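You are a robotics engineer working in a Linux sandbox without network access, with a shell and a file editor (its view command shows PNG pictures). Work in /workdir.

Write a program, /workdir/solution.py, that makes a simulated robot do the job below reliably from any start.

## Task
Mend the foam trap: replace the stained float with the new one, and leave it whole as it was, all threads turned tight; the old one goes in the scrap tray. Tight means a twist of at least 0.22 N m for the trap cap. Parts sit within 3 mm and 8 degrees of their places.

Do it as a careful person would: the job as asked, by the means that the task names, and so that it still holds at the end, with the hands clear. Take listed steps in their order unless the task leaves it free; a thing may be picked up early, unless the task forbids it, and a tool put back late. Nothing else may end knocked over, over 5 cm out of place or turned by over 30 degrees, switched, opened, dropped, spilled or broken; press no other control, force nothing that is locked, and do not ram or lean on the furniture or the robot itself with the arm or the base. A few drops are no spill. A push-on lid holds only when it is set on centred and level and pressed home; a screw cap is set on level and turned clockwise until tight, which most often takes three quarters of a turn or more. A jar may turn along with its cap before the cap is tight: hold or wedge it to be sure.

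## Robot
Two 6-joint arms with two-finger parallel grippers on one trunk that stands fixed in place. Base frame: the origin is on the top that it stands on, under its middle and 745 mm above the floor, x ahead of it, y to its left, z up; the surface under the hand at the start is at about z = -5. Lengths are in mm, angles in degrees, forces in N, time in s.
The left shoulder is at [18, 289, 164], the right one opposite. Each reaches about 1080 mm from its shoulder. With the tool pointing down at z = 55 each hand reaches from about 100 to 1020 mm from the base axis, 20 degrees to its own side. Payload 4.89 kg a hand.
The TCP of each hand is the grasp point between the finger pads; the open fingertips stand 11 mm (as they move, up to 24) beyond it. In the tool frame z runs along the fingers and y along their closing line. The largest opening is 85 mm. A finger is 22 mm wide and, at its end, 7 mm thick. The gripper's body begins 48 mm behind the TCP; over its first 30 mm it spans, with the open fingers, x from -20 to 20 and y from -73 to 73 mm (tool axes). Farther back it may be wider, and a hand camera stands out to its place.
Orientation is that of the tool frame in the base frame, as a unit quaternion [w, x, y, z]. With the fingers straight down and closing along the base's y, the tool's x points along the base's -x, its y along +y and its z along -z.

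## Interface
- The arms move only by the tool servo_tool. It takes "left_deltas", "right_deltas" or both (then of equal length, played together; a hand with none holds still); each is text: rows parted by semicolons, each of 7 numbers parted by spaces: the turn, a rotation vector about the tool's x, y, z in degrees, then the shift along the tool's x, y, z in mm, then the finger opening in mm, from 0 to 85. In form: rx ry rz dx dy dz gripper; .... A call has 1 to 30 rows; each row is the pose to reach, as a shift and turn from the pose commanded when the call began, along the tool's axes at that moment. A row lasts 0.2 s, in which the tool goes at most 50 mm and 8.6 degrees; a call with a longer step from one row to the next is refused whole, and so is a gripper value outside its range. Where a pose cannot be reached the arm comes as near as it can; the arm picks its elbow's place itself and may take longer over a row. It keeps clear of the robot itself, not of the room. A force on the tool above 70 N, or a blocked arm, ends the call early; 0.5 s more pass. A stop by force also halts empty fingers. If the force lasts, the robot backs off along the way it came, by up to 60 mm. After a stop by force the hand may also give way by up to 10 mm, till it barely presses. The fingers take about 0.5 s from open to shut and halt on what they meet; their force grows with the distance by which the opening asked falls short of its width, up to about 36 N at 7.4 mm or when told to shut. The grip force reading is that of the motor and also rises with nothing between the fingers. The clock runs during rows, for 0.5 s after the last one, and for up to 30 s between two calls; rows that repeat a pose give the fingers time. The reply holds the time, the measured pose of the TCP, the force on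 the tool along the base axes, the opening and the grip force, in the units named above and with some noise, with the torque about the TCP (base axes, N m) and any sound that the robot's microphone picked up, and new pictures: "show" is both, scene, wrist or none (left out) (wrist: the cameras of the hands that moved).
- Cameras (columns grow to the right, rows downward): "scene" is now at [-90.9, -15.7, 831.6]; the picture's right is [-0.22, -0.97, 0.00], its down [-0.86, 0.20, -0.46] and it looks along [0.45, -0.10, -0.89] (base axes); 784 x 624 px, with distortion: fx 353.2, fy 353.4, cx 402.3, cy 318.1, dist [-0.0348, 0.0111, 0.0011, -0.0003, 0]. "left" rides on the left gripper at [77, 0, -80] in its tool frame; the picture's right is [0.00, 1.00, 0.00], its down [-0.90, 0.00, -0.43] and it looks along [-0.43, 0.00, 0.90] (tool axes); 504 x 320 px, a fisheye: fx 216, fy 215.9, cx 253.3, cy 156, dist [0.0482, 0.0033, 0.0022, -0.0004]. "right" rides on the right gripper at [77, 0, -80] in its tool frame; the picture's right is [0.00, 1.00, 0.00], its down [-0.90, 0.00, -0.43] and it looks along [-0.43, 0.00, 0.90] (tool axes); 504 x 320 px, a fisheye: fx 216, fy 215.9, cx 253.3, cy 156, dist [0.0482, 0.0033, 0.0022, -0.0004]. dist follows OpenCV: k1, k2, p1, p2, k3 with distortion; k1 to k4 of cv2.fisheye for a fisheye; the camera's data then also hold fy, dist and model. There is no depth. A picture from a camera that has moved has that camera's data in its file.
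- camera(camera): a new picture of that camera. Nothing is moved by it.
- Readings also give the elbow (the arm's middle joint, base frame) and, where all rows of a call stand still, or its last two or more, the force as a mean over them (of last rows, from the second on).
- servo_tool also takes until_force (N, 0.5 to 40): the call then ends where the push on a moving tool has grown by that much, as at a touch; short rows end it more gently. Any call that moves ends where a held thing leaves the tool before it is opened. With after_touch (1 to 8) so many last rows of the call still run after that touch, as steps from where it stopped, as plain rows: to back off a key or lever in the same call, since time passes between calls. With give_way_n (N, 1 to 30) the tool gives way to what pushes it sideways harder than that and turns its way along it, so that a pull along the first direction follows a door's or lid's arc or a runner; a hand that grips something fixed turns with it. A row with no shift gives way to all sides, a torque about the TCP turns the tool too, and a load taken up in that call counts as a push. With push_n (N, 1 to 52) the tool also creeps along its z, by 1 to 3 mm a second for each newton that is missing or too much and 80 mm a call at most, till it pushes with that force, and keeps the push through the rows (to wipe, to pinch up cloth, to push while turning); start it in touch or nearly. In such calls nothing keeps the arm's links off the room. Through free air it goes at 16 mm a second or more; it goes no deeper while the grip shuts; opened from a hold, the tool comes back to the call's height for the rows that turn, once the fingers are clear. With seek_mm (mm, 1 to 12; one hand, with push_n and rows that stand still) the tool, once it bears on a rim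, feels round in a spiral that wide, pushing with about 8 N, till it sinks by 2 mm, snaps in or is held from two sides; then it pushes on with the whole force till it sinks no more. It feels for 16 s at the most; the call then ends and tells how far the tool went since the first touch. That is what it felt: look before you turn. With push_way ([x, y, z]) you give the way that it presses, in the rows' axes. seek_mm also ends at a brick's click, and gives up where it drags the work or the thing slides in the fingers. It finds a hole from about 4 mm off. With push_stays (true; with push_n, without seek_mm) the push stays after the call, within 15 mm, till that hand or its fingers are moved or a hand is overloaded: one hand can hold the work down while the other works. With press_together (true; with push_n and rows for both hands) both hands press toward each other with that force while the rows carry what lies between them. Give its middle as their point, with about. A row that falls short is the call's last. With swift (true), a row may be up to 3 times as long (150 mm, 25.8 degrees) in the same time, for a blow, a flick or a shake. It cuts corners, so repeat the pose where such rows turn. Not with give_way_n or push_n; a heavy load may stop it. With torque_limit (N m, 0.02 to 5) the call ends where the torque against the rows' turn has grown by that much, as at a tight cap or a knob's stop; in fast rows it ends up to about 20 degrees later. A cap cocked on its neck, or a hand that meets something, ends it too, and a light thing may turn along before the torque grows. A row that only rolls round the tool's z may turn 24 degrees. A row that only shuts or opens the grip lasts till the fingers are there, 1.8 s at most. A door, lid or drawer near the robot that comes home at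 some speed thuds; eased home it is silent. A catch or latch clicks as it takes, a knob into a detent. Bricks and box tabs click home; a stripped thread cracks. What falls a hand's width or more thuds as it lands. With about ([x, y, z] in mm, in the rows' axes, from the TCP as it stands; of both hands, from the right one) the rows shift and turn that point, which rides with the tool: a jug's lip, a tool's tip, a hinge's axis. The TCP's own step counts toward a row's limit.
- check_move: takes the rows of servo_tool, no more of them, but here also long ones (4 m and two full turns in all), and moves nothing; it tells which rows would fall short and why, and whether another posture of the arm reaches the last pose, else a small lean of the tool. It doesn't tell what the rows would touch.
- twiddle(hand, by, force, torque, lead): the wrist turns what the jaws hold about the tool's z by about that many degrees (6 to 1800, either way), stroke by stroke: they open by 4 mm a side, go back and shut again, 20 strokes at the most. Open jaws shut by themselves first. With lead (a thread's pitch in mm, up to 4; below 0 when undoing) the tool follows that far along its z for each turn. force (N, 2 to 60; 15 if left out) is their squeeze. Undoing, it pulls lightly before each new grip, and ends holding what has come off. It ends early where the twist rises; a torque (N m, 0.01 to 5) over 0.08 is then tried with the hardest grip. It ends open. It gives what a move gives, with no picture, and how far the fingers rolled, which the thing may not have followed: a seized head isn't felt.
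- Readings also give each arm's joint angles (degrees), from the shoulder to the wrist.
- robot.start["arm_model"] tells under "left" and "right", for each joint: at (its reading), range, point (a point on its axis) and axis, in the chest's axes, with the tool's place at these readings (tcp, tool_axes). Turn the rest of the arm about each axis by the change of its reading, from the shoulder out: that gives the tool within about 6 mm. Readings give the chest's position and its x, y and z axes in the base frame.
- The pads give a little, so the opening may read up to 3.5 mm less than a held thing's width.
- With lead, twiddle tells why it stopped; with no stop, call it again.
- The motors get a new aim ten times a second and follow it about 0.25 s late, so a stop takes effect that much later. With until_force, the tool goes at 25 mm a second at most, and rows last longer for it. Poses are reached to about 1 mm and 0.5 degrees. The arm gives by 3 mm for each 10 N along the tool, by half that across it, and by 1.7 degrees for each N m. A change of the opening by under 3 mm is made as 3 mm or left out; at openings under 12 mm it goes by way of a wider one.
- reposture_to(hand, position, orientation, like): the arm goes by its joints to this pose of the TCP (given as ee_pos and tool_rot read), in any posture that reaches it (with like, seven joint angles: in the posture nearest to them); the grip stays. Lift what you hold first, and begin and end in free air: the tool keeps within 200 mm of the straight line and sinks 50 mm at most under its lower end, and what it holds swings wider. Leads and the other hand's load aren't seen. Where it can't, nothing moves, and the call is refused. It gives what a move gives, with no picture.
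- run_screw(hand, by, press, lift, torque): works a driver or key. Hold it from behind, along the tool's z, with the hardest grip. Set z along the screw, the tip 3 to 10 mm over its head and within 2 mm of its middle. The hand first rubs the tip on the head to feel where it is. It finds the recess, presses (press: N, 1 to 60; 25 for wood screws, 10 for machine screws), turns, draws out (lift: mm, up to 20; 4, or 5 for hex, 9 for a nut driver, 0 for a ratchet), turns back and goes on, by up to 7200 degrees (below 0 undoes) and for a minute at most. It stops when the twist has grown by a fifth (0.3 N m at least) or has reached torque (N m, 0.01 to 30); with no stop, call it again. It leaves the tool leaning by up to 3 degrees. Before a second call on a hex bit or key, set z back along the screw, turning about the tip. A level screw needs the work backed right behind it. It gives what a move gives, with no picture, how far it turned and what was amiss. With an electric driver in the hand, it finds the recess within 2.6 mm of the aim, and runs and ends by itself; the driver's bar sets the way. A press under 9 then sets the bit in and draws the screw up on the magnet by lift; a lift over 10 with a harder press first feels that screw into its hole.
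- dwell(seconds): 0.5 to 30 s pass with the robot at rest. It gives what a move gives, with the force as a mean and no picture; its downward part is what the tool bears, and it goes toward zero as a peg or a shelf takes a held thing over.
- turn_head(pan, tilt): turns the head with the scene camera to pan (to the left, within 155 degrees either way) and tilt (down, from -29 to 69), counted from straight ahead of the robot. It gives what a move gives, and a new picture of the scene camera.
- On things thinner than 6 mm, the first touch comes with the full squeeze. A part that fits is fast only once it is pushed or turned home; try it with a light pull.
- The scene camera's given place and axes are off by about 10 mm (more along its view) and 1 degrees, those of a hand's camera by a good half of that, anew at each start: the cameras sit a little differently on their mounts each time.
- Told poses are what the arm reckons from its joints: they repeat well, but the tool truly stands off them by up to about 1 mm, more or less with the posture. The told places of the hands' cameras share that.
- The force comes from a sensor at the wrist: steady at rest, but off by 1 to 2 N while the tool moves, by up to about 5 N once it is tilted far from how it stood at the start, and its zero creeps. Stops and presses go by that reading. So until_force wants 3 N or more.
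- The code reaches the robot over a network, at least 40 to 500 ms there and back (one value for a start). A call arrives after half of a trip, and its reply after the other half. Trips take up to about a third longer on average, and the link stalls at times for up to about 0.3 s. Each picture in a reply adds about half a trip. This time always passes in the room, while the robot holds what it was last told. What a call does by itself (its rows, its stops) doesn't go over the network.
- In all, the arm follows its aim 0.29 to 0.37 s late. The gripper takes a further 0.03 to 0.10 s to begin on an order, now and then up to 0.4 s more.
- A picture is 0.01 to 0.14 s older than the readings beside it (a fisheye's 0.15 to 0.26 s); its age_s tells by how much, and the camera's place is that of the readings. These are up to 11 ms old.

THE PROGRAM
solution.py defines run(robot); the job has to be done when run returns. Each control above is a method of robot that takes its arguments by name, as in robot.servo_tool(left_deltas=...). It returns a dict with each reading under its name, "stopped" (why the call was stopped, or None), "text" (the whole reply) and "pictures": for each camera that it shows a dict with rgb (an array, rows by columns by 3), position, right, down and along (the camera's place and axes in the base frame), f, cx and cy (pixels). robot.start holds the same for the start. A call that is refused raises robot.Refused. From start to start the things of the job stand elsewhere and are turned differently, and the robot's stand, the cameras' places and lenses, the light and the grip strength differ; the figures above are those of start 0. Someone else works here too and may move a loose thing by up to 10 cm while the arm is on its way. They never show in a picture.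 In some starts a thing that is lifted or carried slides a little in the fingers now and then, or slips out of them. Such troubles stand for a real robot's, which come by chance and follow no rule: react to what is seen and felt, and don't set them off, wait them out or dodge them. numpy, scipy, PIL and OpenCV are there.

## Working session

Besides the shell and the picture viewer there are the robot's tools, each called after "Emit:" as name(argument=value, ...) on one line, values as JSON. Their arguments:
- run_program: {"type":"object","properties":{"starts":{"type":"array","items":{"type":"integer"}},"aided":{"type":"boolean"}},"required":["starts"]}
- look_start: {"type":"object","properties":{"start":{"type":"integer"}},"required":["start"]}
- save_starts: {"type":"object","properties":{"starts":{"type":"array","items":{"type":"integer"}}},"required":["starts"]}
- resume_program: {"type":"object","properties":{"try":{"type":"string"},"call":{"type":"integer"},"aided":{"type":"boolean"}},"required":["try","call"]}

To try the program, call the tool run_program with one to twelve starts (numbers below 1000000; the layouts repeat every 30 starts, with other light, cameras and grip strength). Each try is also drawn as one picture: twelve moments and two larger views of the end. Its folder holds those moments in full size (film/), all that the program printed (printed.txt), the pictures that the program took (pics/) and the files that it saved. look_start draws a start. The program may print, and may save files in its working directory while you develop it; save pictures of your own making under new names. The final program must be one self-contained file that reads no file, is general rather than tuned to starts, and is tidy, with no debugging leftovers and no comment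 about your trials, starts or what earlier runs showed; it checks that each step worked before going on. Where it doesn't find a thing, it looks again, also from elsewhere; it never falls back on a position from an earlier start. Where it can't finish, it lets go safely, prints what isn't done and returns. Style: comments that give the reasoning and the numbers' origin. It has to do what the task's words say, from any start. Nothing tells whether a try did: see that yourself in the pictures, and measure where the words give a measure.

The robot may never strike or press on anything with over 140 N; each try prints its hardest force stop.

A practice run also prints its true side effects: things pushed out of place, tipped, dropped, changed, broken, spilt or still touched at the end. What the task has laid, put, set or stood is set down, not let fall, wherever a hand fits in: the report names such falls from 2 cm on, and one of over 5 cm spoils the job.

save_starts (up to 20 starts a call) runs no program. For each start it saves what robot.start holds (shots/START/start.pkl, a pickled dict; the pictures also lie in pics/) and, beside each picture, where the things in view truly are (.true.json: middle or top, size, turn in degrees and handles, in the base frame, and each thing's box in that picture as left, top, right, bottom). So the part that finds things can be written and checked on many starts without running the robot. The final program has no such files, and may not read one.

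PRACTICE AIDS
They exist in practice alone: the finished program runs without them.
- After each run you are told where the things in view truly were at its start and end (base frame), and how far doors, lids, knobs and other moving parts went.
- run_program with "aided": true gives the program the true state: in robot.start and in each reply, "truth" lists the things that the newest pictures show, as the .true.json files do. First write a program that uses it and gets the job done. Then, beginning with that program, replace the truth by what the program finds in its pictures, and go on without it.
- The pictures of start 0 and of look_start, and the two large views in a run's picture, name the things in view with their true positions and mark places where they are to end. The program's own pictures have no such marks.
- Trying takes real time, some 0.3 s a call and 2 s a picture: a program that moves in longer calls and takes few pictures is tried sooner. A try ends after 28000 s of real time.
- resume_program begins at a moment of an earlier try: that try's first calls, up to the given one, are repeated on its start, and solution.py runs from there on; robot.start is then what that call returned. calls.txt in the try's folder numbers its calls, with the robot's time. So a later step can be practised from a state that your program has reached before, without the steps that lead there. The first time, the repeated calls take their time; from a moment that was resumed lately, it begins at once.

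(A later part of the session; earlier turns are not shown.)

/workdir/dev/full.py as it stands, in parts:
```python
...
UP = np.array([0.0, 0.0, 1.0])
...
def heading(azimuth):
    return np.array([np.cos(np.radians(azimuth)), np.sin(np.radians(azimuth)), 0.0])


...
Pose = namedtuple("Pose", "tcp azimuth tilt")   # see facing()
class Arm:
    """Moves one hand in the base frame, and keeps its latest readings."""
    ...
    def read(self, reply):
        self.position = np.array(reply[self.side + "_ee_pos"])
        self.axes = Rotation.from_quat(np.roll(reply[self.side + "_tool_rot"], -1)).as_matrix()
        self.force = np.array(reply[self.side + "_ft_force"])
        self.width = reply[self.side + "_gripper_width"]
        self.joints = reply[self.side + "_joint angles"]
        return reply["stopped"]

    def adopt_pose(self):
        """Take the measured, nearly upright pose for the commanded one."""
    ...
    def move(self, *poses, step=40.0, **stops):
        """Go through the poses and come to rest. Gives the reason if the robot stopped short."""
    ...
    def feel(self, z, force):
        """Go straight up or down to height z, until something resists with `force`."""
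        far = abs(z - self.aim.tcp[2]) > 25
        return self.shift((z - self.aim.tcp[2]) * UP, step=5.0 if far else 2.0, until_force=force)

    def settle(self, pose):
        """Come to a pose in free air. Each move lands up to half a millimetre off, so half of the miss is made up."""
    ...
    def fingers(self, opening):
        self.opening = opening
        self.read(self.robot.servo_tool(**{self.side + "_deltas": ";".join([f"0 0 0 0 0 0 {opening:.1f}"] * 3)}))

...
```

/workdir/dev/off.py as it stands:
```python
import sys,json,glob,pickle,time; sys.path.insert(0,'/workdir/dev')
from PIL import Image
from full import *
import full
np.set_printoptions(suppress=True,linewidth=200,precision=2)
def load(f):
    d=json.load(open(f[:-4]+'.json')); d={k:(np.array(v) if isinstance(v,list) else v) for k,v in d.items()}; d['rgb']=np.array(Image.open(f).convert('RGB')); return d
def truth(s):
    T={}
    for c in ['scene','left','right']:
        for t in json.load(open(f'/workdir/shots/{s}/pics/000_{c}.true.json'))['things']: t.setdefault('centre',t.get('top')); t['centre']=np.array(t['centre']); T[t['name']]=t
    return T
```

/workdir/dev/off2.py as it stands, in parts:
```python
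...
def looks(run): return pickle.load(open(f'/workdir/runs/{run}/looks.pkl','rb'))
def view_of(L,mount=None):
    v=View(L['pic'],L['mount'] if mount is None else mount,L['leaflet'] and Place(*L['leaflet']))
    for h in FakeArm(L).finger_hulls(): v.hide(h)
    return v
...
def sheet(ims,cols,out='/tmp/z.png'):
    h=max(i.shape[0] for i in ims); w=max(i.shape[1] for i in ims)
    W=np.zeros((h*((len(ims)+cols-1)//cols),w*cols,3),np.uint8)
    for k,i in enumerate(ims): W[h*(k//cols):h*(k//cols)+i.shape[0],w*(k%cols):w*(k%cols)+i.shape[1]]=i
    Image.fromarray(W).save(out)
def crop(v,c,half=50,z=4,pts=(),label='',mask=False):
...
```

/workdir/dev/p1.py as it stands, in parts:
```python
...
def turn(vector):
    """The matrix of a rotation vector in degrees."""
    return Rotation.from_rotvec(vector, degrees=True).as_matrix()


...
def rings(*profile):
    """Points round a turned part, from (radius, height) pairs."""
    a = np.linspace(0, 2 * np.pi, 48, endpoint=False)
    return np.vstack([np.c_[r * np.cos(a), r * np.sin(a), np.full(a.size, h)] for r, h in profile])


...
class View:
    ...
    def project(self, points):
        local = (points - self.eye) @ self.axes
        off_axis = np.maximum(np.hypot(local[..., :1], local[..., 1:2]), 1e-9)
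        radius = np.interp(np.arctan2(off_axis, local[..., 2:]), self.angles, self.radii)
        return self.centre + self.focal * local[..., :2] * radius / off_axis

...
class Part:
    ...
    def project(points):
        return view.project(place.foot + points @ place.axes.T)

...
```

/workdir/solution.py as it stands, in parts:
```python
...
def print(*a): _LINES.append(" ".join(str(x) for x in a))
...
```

View /tmp/z.png

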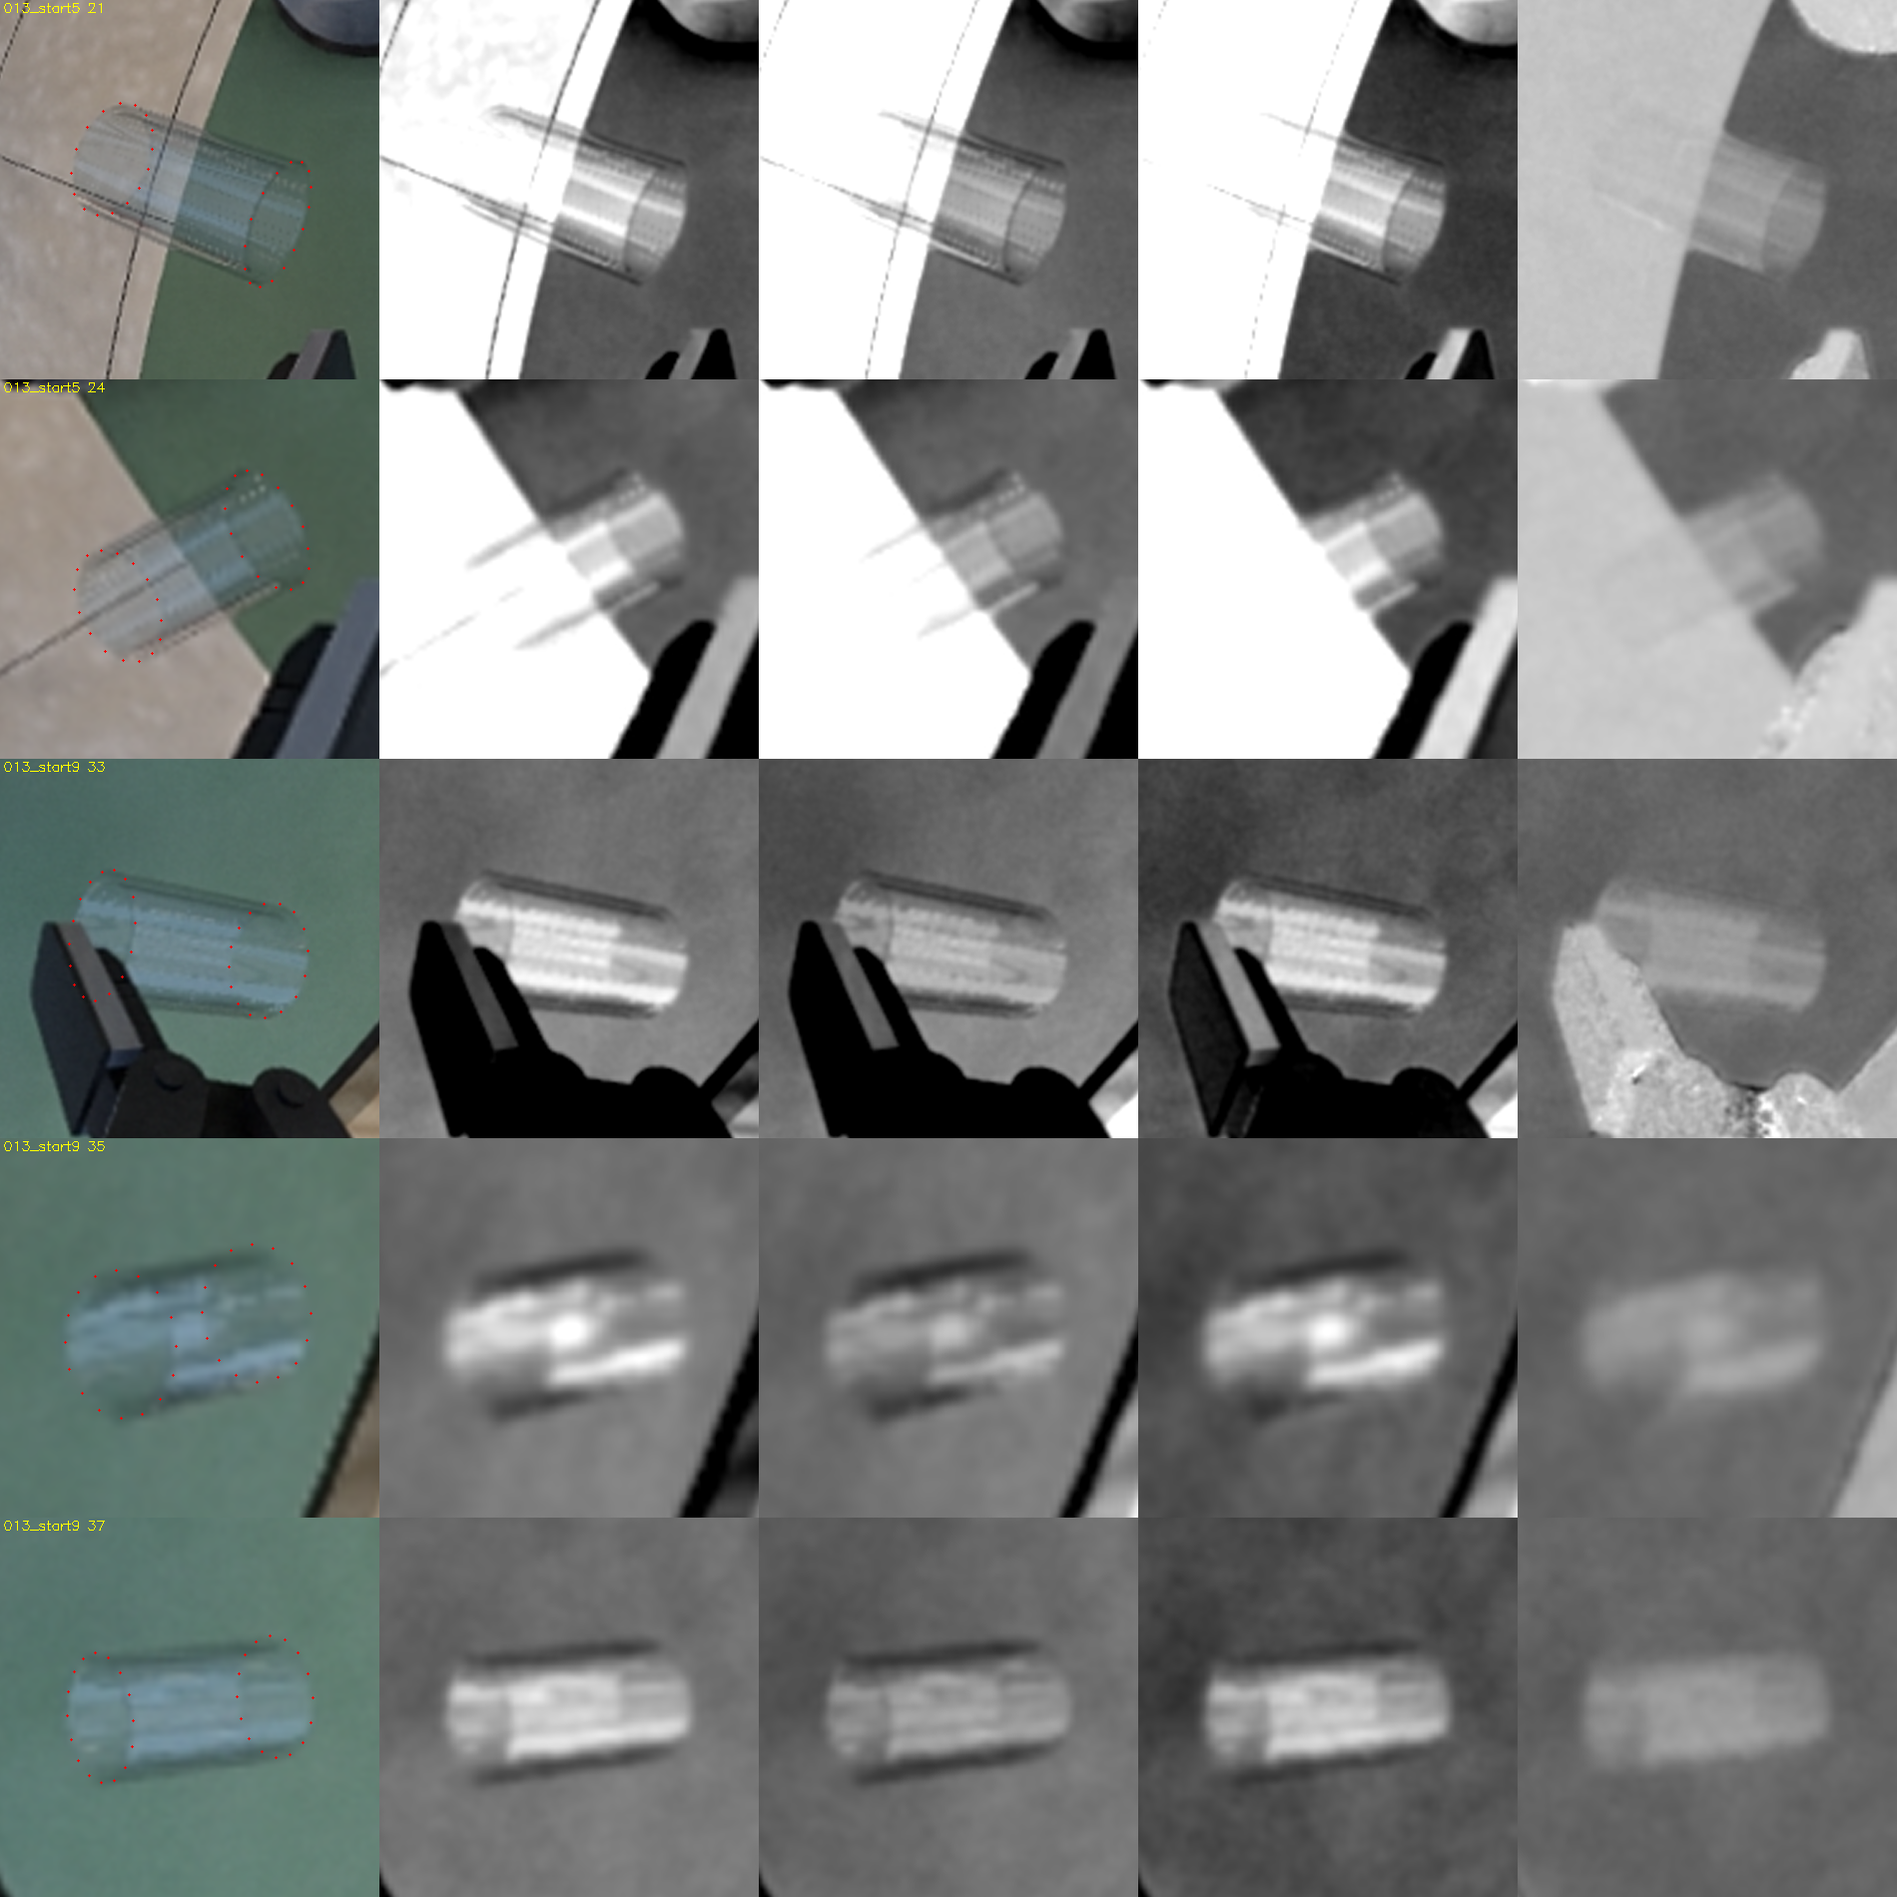

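```bash
cd /workdir; sed -n '128,142p' runs/013_start2/calls.txt | cut -c1-150; cat > dev/exp1.py <<'E'

def run(robot):
    np.set_printoptions(suppress=True, precision=2, linewidth=200)
    class R:
        start=robot.start
        def __getattr__(s,n):
            def f(**k):
                R.last=getattr(robot,n)(**k); return R.last
            return f
    arm=Arm(R(),'left'); arm.opening=0.0
    trap=np.array([175,90.7,-0.7]); az=135.0
    def st(tag,s=None): print(tag,(s or '')[-90:-60] if s and 'asked' in s else s,'p',arm.position-trap,'az %.0f'%arm.aim.azimuth,'F',arm.force,'T',R.last['left_ft_torque'],'w',arm.width,R.last.get('heard',''),'t',R.last['clock'])
    def tr(n):
        T={t['name']:t for t in robot.camera(camera='left')['truth']}; t=T[n]; print('   true',n,t['centre']-trap,t['tilt'],t['yaw'],t['foot_top_z']); return t
    for off in (1.0,2.0,3.0,4.0,6.0,-2.0,-3.0,-4.0):
        arm.settle(Pose(trap+off*heading(az)+(76+56)*UP,az,0.0)); st(f'off {off} free')
        s=arm.feel(trap[2]+76+36,5); st(f'off {off}',s); print('     ',R.last['stopped'])
        arm.read(robot.dwell(seconds=0.5)); print('      dwell F',arm.force)
        arm.feel(trap[2]+76+56,30)
    tr('sight tube')
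    arm.settle(Pose(trap+(76+56)*UP,az,0.0)); st('seat',arm.feel(trap[2]+76+32,12)); print(R.last['text']); arm.fingers(70); tr('sight tube')
    cap=np.array([285.3,-44.5,-0.7])
    arm.move(Pose(trap+200*UP,az,0.),Pose(cap+200*UP,az,0.)); t=tr('trap cap'); cap[:2]=t['centre'][:2]
    arm.move(Pose(cap+26*UP,az,0.)); arm.fingers(0)
    az=260.0
    arm.move(Pose(cap+190*UP,135.,0.),Pose(trap+190*UP,az,0.)); tr('trap cap')
    for off in (1.0,1.5,2.0,3.0,-1.5,-2.0,-3.0,0.0):
        arm.settle(Pose(trap+off*heading(az)+(26+144)*UP,az,0.0))
        s=arm.feel(trap[2]+26+124,5); st(f'cap off {off}',s)
        if off: arm.feel(trap[2]+26+144,30)
    tr('trap cap')
    def roll(by,lead,rate,**k):
        left=by
        for _ in range(20):
            n=int(min(abs(left)/rate+0.999,29,170//rate)); d=np.sign(left)*min(abs(left),n*rate)
            rows=[f"0 0 {d*i/n:.2f} 0 0 {lead*d*i/n/360:.3f} {arm.opening}" for i in list(range(1,n+1))+[n]]
            s=arm.read(R().servo_tool(left_deltas=';'.join(rows),**k)); arm.adopt_pose(); left-=d
            if s or abs(left)<0.1: return s
    for k in range(3):
        st('stroke',roll(300,1.5,12,torque_limit=0.15)); tr('trap cap'); arm.fingers(66); st('back',roll(-300,0,23)); arm.fingers(0); st('shut')
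    st('stroke',roll(120,1.5,12,torque_limit=0.15)); tr('trap cap')
    st('slow',roll(150,1.5,1.5,torque_limit=0.3)); print(R.last['text']); tr('trap cap')
    st('dwell',arm.read(R().dwell(seconds=1)))
    arm.fingers(66); st('open'); tr('trap cap')
    roll(arm.aim.azimuth+40,0,23); arm.fingers(0)
    for k in range(3):
        st('unstroke',roll(-300,1.5,12)); tr('trap cap'); arm.fingers(66); st('back',roll(300,0,23)); arm.fingers(0); st('shut')
    st('unstroke',roll(-120,1.5,12))
    for k in range(6):
        tr('trap cap'); z=arm.aim.tcp[2]
        s=arm.feel(z+12,8); st('pull',s)
        if not s: break
        arm.feel(z,20); st('more',roll(-30,1.5,12))
    tr('trap cap')
E
cat dev/full.py dev/exp1.py > solution.py
```

```text
128 310.4 s servo_tool
129 310.7 s camera
130 311.2 s check_move
131 315.1 s servo_tool
132 315.3 s camera
133 316.8 s servo_tool
134 318.1 s servo_tool
135 319.4 s servo_tool
136 320.7 s servo_tool
137 325.6 s servo_tool
138 327.7 s servo_tool
139 329.9 s servo_tool
140 330.2 s camera
141 332.1 s servo_tool
142 332.4 s check_move
```

Emit:
resume_program(try="013_start2", call=132, aided=true)

```text
start 2: the program ran to its end; ended at 598 s after 152 calls; force stops 0; side effects: trap lid is still touched; picture: runs/014_start2/film.png
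truly, at the start (base frame, mm): new float middle [315.0, 117.0, 16.0], turned -174.0 degrees; sight tube middle [175.0, 91.0, 85.0], turned -87.0 degrees; trap cap middle [175.0, 91.0, 139.0], turned -87.0 degrees; stained float middle [175.0, 91.0, 65.0], turned -87.0 degrees; scrap tray top [118.0, -142.0, 4.0], turned -63.0 degrees; leaflet middle [494.0, 184.0, 132.0], turned -82.0 degrees
truly, at the end (base frame, mm): new float middle [176.0, 90.0, 65.0], turned -176.0 degrees; sight tube middle [175.0, 90.0, 85.0], turned -86.0 degrees; trap cap middle [175.0, 90.0, 156.0], turned 34.0 degrees; stained float middle [114.0, -132.0, 20.0], turned -103.0 degrees; scrap tray top [118.0, -142.0, 4.0], turned -63.0 degrees; scrap tray middle [118.0, -142.0, 11.0], turned -63.0 degrees; leaflet middle [494.0, 184.0, 132.0], turned -82.0 degrees
the tool's z of: [120.0, -230.0]
chest position: [-0.0, -0.1, 164.1]
chest axes: [[1.0, 0.0, 0.0], [0.0, 1.0, 0.0], [0.0, 0.0, 1.0]]
head pan, tilt: [0.0, 62.0]
stopped in row 16 (left hand): the torque grew by the amount asked; the commanded pose is now the measured one
   true trap cap [  0.    0.3 139.7] 0 31.0 [125.0, 154.0]
dwell None p [ -0.1  -0.1 150.2] az 76 F [-0.3  1.4  1.9] T [0.02, 0.54, -0.22] w 52.1  t 527.4
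open None p [ -0.1  -0.1 150.1] az 76 F [ 0.6  0.5 -0.7] T [-0.06, 0.1, -0.03] w 66.3  t 529.1
   true trap cap [  0.    0.3 139.7] 0 31.0 [125.0, 154.0]
unstroke None p [ -0.3   0.  151.2] az 261 F [ 1.9 -0.2 -3.5] T [-0.02, -0.01, -0.01] w 52.8  t 540.7
   true trap cap [  0.    0.3 140.7] 0 -28.0 [126.0, 155.0]
back None p [ -0.3  -0.7 151.4] az -39 F [-0.3  0.  -0.3] T [0.01, -0.04, -0.02] w 65.9  t 547.7
shut None p [  0.   -0.6 151.6] az -39 F [0.1 0.4 0.1] T [-0.22, 0.2, -0.03] w 52.8  t 549.4
unstroke None p [ -0.3  -0.2 152.9] az 261 F [ 0.5 -0.6 -0.6] T [0.11, 0.07, -0.03] w 52.8  t 556.6
   true trap cap [  0.    0.3 142.7] 0 -87.0 [127.0, 156.0]
back None p [ -0.2  -0.5 152.7] az -39 F [ 1.1  0.5 -0.1] T [-0.06, 0.17, -0.02] w 65.9  t 563.6
shut None p [ -0.1  -0.1 153. ] az -39 F [ 0.4  0.8 -0.2] T [-0.1, 0.09, -0.03] w 52.8  t 565.4
unstroke None p [ -0.4  -0.3 154. ] az 261 F [ 0.5  0.9 -0.2] T [-0.12, 0.09, -0.06] w 52.8  t 572.5
   true trap cap [  0.    0.3 143.7] 0 -147.0 [128.0, 157.0]
back None p [ -0.2  -0.6 153.9] az -39 F [ 0.7 -0.3 -0.3] T [0.05, 0.12, -0.03] w 65.9  t 579.6
shut None p [  0.   -0.4 154.1] az -39 F [ 0.8 -0.1 -0.2] T [0.04, 0.11, -0.03] w 52.8  t 581.3
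unstroke None p [ -0.3  -0.1 154.4] az 81 F [ 1.6  1.5 -0.1] T [-0.16, 0.48, -0.02] w 52.4  t 584.4
   true trap cap [  0.    0.3 143.7] 0 -26.0 [129.0, 158.0]
pull  as was asked; the commanded p p [ -0.3  -0.1 154.4] az 81 F [ 1.   1.2 -0.4] T [-0.11, 0.29, -0.05] w 52.4  t 586.2
more None p [ -0.5   0.  154.5] az 111 F [1.  0.4 0.3] T [-0.13, 0.4, -0.05] w 52.4  t 589.2
   true trap cap [  0.    0.3 144.7] 0 4.0 [129.0, 158.0]
pull  as was asked; the commanded p p [ -0.6   0.  154.5] az 111 F [1.2 0.2 0.4] T [0.01, 0.2, -0.03] w 52.4  t 591.1
more None p [ -0.7   0.  154.7] az 140 F [1.1 0.4 0.1] T [-0.07, 0.18, -0.03] w 52.4  t 594.1
   true trap cap [  0.    0.3 144.7] 0 34.0 [129.0, 158.0]
pull None p [ -0.6  -0.7 166.9] az 140 F [ 0.8  0.3 -1.6] T [-0.03, 0.12, -0.04] w 52.4  t 597.0
   true trap cap [  0.   -0.7 156.7] 1 34.0 [141.0, 170.0]
```

```bash
cd /workdir; grep -v "^right\|^chest\|^head" runs/014_start2/printed.txt | cut -c1-200 | head -110
```

```text
off 1.0 free None p [ -0.7   0.4 132. ] az 135 F [ 1.   0.4 -0.5] T [-0.04, 0.15, -0.01] w 52.4  t 318.6
off 1.0  as was asked; the commanded p p [ -0.2   0.1 115.8] az 135 F [ 1.2 -0.1  0.4] T [-0.03, 0.11, -0.01] w 52.4  t 321.6
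      stopped in row 11 (left hand): the force on the tool changed by as much as was asked; the commanded pose now lies on the row's line, as far along as the tool got
      dwell F [1.  0.1 0.3]
off 2.0 free None p [ -1.1   1.1 131.7] az 135 F [-0.1 -0.6 -1.8] T [0.08, -0.01, -0.02] w 52.4  t 327.0
off 2.0  as was asked; the commanded p p [ -0.8   1.  116.3] az 135 F [ 1.4 -1.3  0.5] T [-0.02, 0.0, -0.03] w 52.4  t 329.9
      stopped in row 11 (left hand): the force on the tool changed by as much as was asked; the commanded pose now lies on the row's line, as far along as the tool got
      dwell F [ 1.3 -1.2 -0.1]
off 3.0 free None p [ -2.4   2.4 132. ] az 135 F [ 0.5 -0.6 -0.8] T [0.09, 0.08, -0.02] w 52.4  t 335.2
off 3.0  as was asked; the commanded p p [ -1.6   1.2 116.5] az 135 F [ 1.5 -0.6  0.9] T [-0.03, 0.09, -0.01] w 52.4  t 338.1
      stopped in row 11 (left hand): the force on the tool changed by as much as was asked; the commanded pose now lies on the row's line, as far along as the tool got
      dwell F [ 2.7 -2.7  0.4]
off 4.0 free None p [ -3.5   3.  131.8] az 135 F [ 0.2  0.2 -0.7] T [-0.01, 0.03, -0.02] w 52.4  t 347.3
off 4.0  as was asked; the commanded p p [ -2.5   2.  116.8] az 135 F [ 2.1 -1.5  0.1] T [0.04, 0.12, -0.01] w 52.4  t 350.0
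      stopped in row 10 (left hand): the force on the tool changed by as much as was asked; the commanded pose now lies on the row's line, as far along as the tool got
      dwell F [ 1.8 -1.4 -0.1]
off 6.0 free None p [ -3.8   4.7 131.6] az 135 F [ 1.   0.3 -1.7] T [-0.04, 0.14, -0.02] w 52.4  t 359.3
off 6.0  as was asked; the commanded p p [ -3.8   3.6 117.7] az 135 F [ 1.  -1.3 -0.5] T [0.05, 0.02, -0.02] w 52.4  t 361.9
      stopped in row 9 (left hand): the force on the tool changed by as much as was asked; the commanded pose now lies on the row's line, as far along as the tool got
      dwell F [ 2.6 -2.2 -0.4]
off -2.0 free None p [  1.4  -1.8 131.7] az 135 F [-0.3  1.9 -1.5] T [0.08, 0.17, -0.03] w 52.4  t 371.1
off -2.0  as was asked; the commanded p p [  1.6  -2.1 126.2] az 135 F [ 0.3 -0.1  0. ] T [0.02, 0.06, -0.02] w 52.4  t 373.1
      stopped in row 6 (left hand): the force on the tool changed by as much as was asked; the commanded pose now lies on the row's line, as far along as the tool got
      dwell F [ 0.6 -0.2 -0.3]
off -3.0 free None p [  1.5  -2.2 132.8] az 135 F [ 0.5 -0.1 -0.9] T [0.01, 0.08, -0.02] w 52.4  t 381.2
off -3.0  as was asked; the commanded p p [  2.5  -2.8 125.8] az 135 F [ 0.8  0.1 -0.4] T [-0.03, 0.1, -0.02] w 52.4  t 383.2
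      stopped in row 6 (left hand): the force on the tool changed by as much as was asked; the commanded pose now lies on the row's line, as far along as the tool got
      dwell F [ 0.7  0.2 -0.8]
off -4.0 free None p [  3.2  -2.9 132.5] az 135 F [-0.1  0.1 -0.8] T [-0.02, -0.02, -0.03] w 52.4  t 389.0
off -4.0  as was asked; the commanded p p [  3.   -3.2 125.1] az 135 F [ 0.5 -0.6  0.4] T [0.07, 0.05, -0.03] w 52.4  t 391.0
      stopped in row 6 (left hand): the force on the tool changed by as much as was asked; the commanded pose now lies on the row's line, as far along as the tool got
      dwell F [ 0.5 -0.7  0.1]
   true sight tube [  3.   -2.7 102.7] 2 -87.0 [56.0, 148.0]
seat  as was asked; the commanded p p [  1.   -1.1 115.7] az 135 F [ 0.9 -0.2  0. ] T [0.02, 0.14, -0.01] w 52.4  t 399.3
clock: 399.3
left_ee_pos: [176.0, 89.6, 115.0]
left_tool_rot: [0.0, 0.382, 0.924, 0.0]
left_ft_force: [0.9, -0.2, 0.0]
left_ft_torque: [0.02, 0.14, -0.01]
left_gripper_width: 52.4
left_gripper_force: 26.5
left_joint angles: [48.2, -13.7, 0.0, 137.9, 124.1, 90.0, 3.3]
left_elbow: [-11.9, 491.1, 576.9]
left joints allow a turn about the tool's z of: [170.0, -170.0]
stopped in row 13 (left hand): the force on the tool changed by as much as was asked; the commanded pose now lies on the row's line, as far along as the tool got
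   true sight tube [ 0.  -0.7 85.7] 0 -86.0 [40.0, 130.0]
   true trap cap [ 111.  -135.7   14.7] 0 -90.0 [0.0, 29.0]
   true trap cap [  0.   -0.7 178.7] 0 35.0 [164.0, 193.0]
cap off 1.0  as was asked; the commanded p p [ -0.4  -0.5 163.4] az 260 F [ 0.4  0.7 -1.1] T [-0.01, 0.1, -0.02] w 52.1  t 418.6
cap off 1.5  as was asked; the commanded p p [ -0.6  -1.5 164.6] az 260 F [ 0.5  0.9 -0.4] T [0.05, 0.09, -0.02] w 52.1  t 423.7
cap off 2.0  as was asked; the commanded p p [ -0.7  -2.4 165.3] az 260 F [ 0.8 -0.4  0.5] T [0.08, 0.12, -0.03] w 52.1  t 428.5
cap off 3.0  as was asked; the commanded p p [ -0.5  -3.4 165.3] az 260 F [1.6 0.2 0.5] T [-0.05, 0.21, -0.02] w 52.1  t 433.2
cap off -1.5  as was asked; the commanded p p [  0.    1.2 164. ] az 260 F [ 0.2 -0.5 -1.4] T [0.07, 0.04, -0.03] w 52.1  t 439.6
cap off -2.0  as was asked; the commanded p p [  0.8   2.3 165.5] az 260 F [ 0.9  0.3 -0.7] T [-0.07, 0.12, -0.02] w 52.1  t 448.4
cap off -3.0  as was asked; the commanded p p [  0.7   2.4 165.5] az 260 F [ 0.9 -0.7  0.2] T [0.05, 0.1, -0.03] w 52.1  t 453.1
cap off 0.0  as was asked; the commanded p p [ -0.2   0.  155.4] az 260 F [1.5 0.  1. ] T [0.06, 0.2, 0.0] w 52.1  t 462.7
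   true trap cap [  0.    0.3 144.7] 0 35.0 [129.0, 158.0]
stroke None p [ -0.5   0.  153.7] az -40 F [0.3 0.1 0.2] T [0.01, -0.12, -0.03] w 52.1  t 470.2
   true trap cap [  0.    0.3 142.7] 0 95.0 [128.0, 157.0]
back None p [ -0.2  -0.1 153.5] az 260 F [ 0.1 -0.7 -0.6] T [0.11, 0.02, -0.02] w 66.3  t 477.3
shut None p [ -0.3  -0.1 153.6] az 260 F [ 0.3 -0.5 -0.4] T [0.07, 0.06, -0.02] w 52.1  t 479.0
stroke None p [ -0.4   0.  152.2] az -40 F [0.2 0.2 0.3] T [0.16, -0.27, -0.07] w 52.1  t 486.2
   true trap cap [  0.    0.3 141.7] 0 155.0 [127.0, 156.0]
back None p [ -0.1  -0.2 152.1] az 260 F [ 0.5  0.3 -0.8] T [-0.03, 0.1, -0.03] w 66.3  t 493.3
shut None p [ -0.3  -0.2 152.2] az 260 F [ 2.4 -1.7 -1. ] T [0.14, 0.21, -0.01] w 52.1  t 495.0
stroke None p [ -0.4  -0.2 151.1] az -40 F [0.3 0.7 0.8] T [0.05, -0.17, -0.04] w 52.1  t 502.1
   true trap cap [  0.    0.3 140.7] 0 -145.0 [125.0, 154.0]
back None p [  0.   -0.2 150.9] az 260 F [ 0.1 -0.5 -0.3] T [0.09, 0.03, -0.03] w 66.3  t 509.2
shut None p [ -0.2  -0.3 151. ] az 260 F [ 0.3 -0.4  0. ] T [0.24, 0.14, 0.0] w 52.1  t 510.9
stroke None p [ -0.2  -0.2 150.5] az 140 F [-0.1 -2.  -0.3] T [0.38, -0.12, -0.07] w 52.1  t 514.1
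   true trap cap [  0.    0.3 139.7] 0 95.0 [125.0, 154.0]
slow eft hand): the torque grew by  p [ -0.1   0.  150.2] az 76 F [ 1.5 -0.8 -0.8] T [-0.17, -0.22, -0.21] w 52.1  t 525.3
clock: 525.3
left_ee_pos: [174.9, 90.7, 149.5]
left_tool_rot: [-0.001, 0.79, 0.613, 0.0]
left_ft_force: [1.5, -0.8, -0.8]
left_ft_torque: [-0.17, -0.22, -0.21]
left_gripper_width: 52.1
left_gripper_force: 26.5
left_joint angles: [48.3, -17.3, 0.0, 134.3, 116.9, 90.1, -56.1]
left_elbow: [-28.9, 509.9, 570.0]
left joints allow a turn about the tool's z of: [120.0, -230.0]
stopped in row 16 (left hand): the torque grew by the amount asked; the commanded pose is now the measured one
   true trap cap [  0.    0.3 139.7] 0 31.0 [125.0, 154.0]
dwell None p [ -0.1  -0.1 150.2] az 76 F [-0.3  1.4  1.9] T [0.02, 0.54, -0.22] w 52.1  t 527.4
open None p [ -0.1  -0.1 150.1] az 76 F [ 0.6  0.5 -0.7] T [-0.06, 0.1, -0.03] w 66.3  t 529.1
   true trap cap [  0.    0.3 139.7] 0 31.0 [125.0, 154.0]
unstroke None p [ -0.3   0.  151.2] az 261 F [ 1.9 -0.2 -3.5] T [-0.02, -0.01, -0.01] w 52.8  t 540.7
   true trap cap [  0.    0.3 140.7] 0 -28.0 [126.0, 155.0]
back None p [ -0.3  -0.7 151.4] az -39 F [-0.3  0.  -0.3] T [0.01, -0.04, -0.02] w 65.9  t 547.7
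shut None p [  0.   -0.6 151.6] az -39 F [0.1 0.4 0.1] T [-0.22, 0.2, -0.03] w 52.8  t 549.4
unstroke None p [ -0.3  -0.2 152.9] az 261 F [ 0.5 -0.6 -0.6] T [0.11, 0.07, -0.03] w 52.8  t 556.6
   true trap cap [  0.    0.3 142.7] 0 -87.0 [127.0, 156.0]
back None p [ -0.2  -0.5 152.7] az -39 F [ 1.1  0.5 -0.1] T [-0.06, 0.17, -0.02] w 65.9  t 563.6
shut None p [ -0.1  -0.1 153. ] az -39 F [ 0.4  0.8 -0.2] T [-0.1, 0.09, -0.03] w 52.8  t 565.4
unstroke None p [ -0.4  -0.3 154. ] az 261 F [ 0.5  0.9 -0.2] T [-0.12, 0.09, -0.06] w 52.8  t 572.5
   true trap cap [  0.    0.3 143.7] 0 -147.0 [128.0, 157.0]
back None p [ -0.2  -0.6 153.9] az -39 F [ 0.7 -0.3 -0.3] T [0.05, 0.12, -0.03] w 65.9  t 579.6
shut None p [  0.   -0.4 154.1] az -39 F [ 0.8 -0.1 -0.2] T [0.04, 0.11, -0.03] w 52.8  t 581.3
unstroke None p [ -0.3  -0.1 154.4] az 81 F [ 1.6  1.5 -0.1] T [-0.16, 0.48, -0.02] w 52.4  t 584.4
   true trap cap [  0.    0.3 143.7] 0 -26.0 [129.0, 158.0]
pull  as was asked; the commanded p p [ -0.3  -0.1 154.4] az 81 F [ 1.   1.2 -0.4] T [-0.11, 0.29, -0.05] w 52.4  t 586.2
more None p [ -0.5   0.  154.5] az 111 F [1.  0.4 0.3] T [-0.13, 0.4, -0.05] w 52.4  t 589.2
   true trap cap [  0.    0.3 144.7] 0 4.0 [129.0, 158.0]
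pull  as was asked; the commanded p p [ -0.6   0.  154.5] az 111 F [1.2 0.2 0.4] T [0.01, 0.2, -0.03] w 52.4  t 591.1
more None p [ -0.7   0.  154.7] az 140 F [1.1 0.4 0.1] T [-0.07, 0.18, -0.03] w 52.4  t 594.1
   true trap cap [  0.    0.3 144.7] 0 34.0 [129.0, 158.0]
pull None p [ -0.6  -0.7 166.9] az 140 F [ 0.8  0.3 -1.6] T [-0.03, 0.12, -0.04] w 52.4  t 597.0
   true trap cap [  0.   -0.7 156.7] 1 34.0 [141.0, 170.0]
```

```bash
cd /workdir; cat > /tmp/b.py <<'E'
exec(open('/workdir/dev/off2.py').read())
ims=[]
def box(x0,x1,y0,y1,z0,z1,n=14):
    P=[]
    for z in (z0,z1):
        for t in np.linspace(0,1,n): P+=[(x0+(x1-x0)*t,y0,z),(x0+(x1-x0)*t,y1,z),(x0,y0+(y1-y0)*t,z),(x1,y0+(y1-y0)*t,z)]
    return np.array(P)
for run,i in (('013_start8',25),('013_start8',28),('012_start27',15),('013_start5',21),('013_start9',36),('012_start27',17)):
    L=looks(run)[i]; v=view_of(L); tb=L['table']*UP
    yaw={'013_start8':-2,'012_start27':5,'013_start5':-2,'013_start9':-4}[run]; R=turn(yaw*UP)
    ims.append(crop(v,np.array([230,160]),215,1.55,[(v.project(box(-60,80,-29,29,90,100)),(255,0,0)),(v.project(rings((60,L['table']),(60,8))),(255,255,0)),(v.project(L['trap']+box(-32,32,-32,32,3,40)@R.T),(0,255,255)),(v.project(L['trap']+box(-9,9,-58,58,12,30,4)@R.T),(255,0,255)),(v.project(box(-40,160,-520,-320,L['table'],5)),(255,0,0))],label=f'{run} {i}')[80:-80])
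sheet(ims,3)
E
python3 /tmp/b.py
```

```text
(no output)
```

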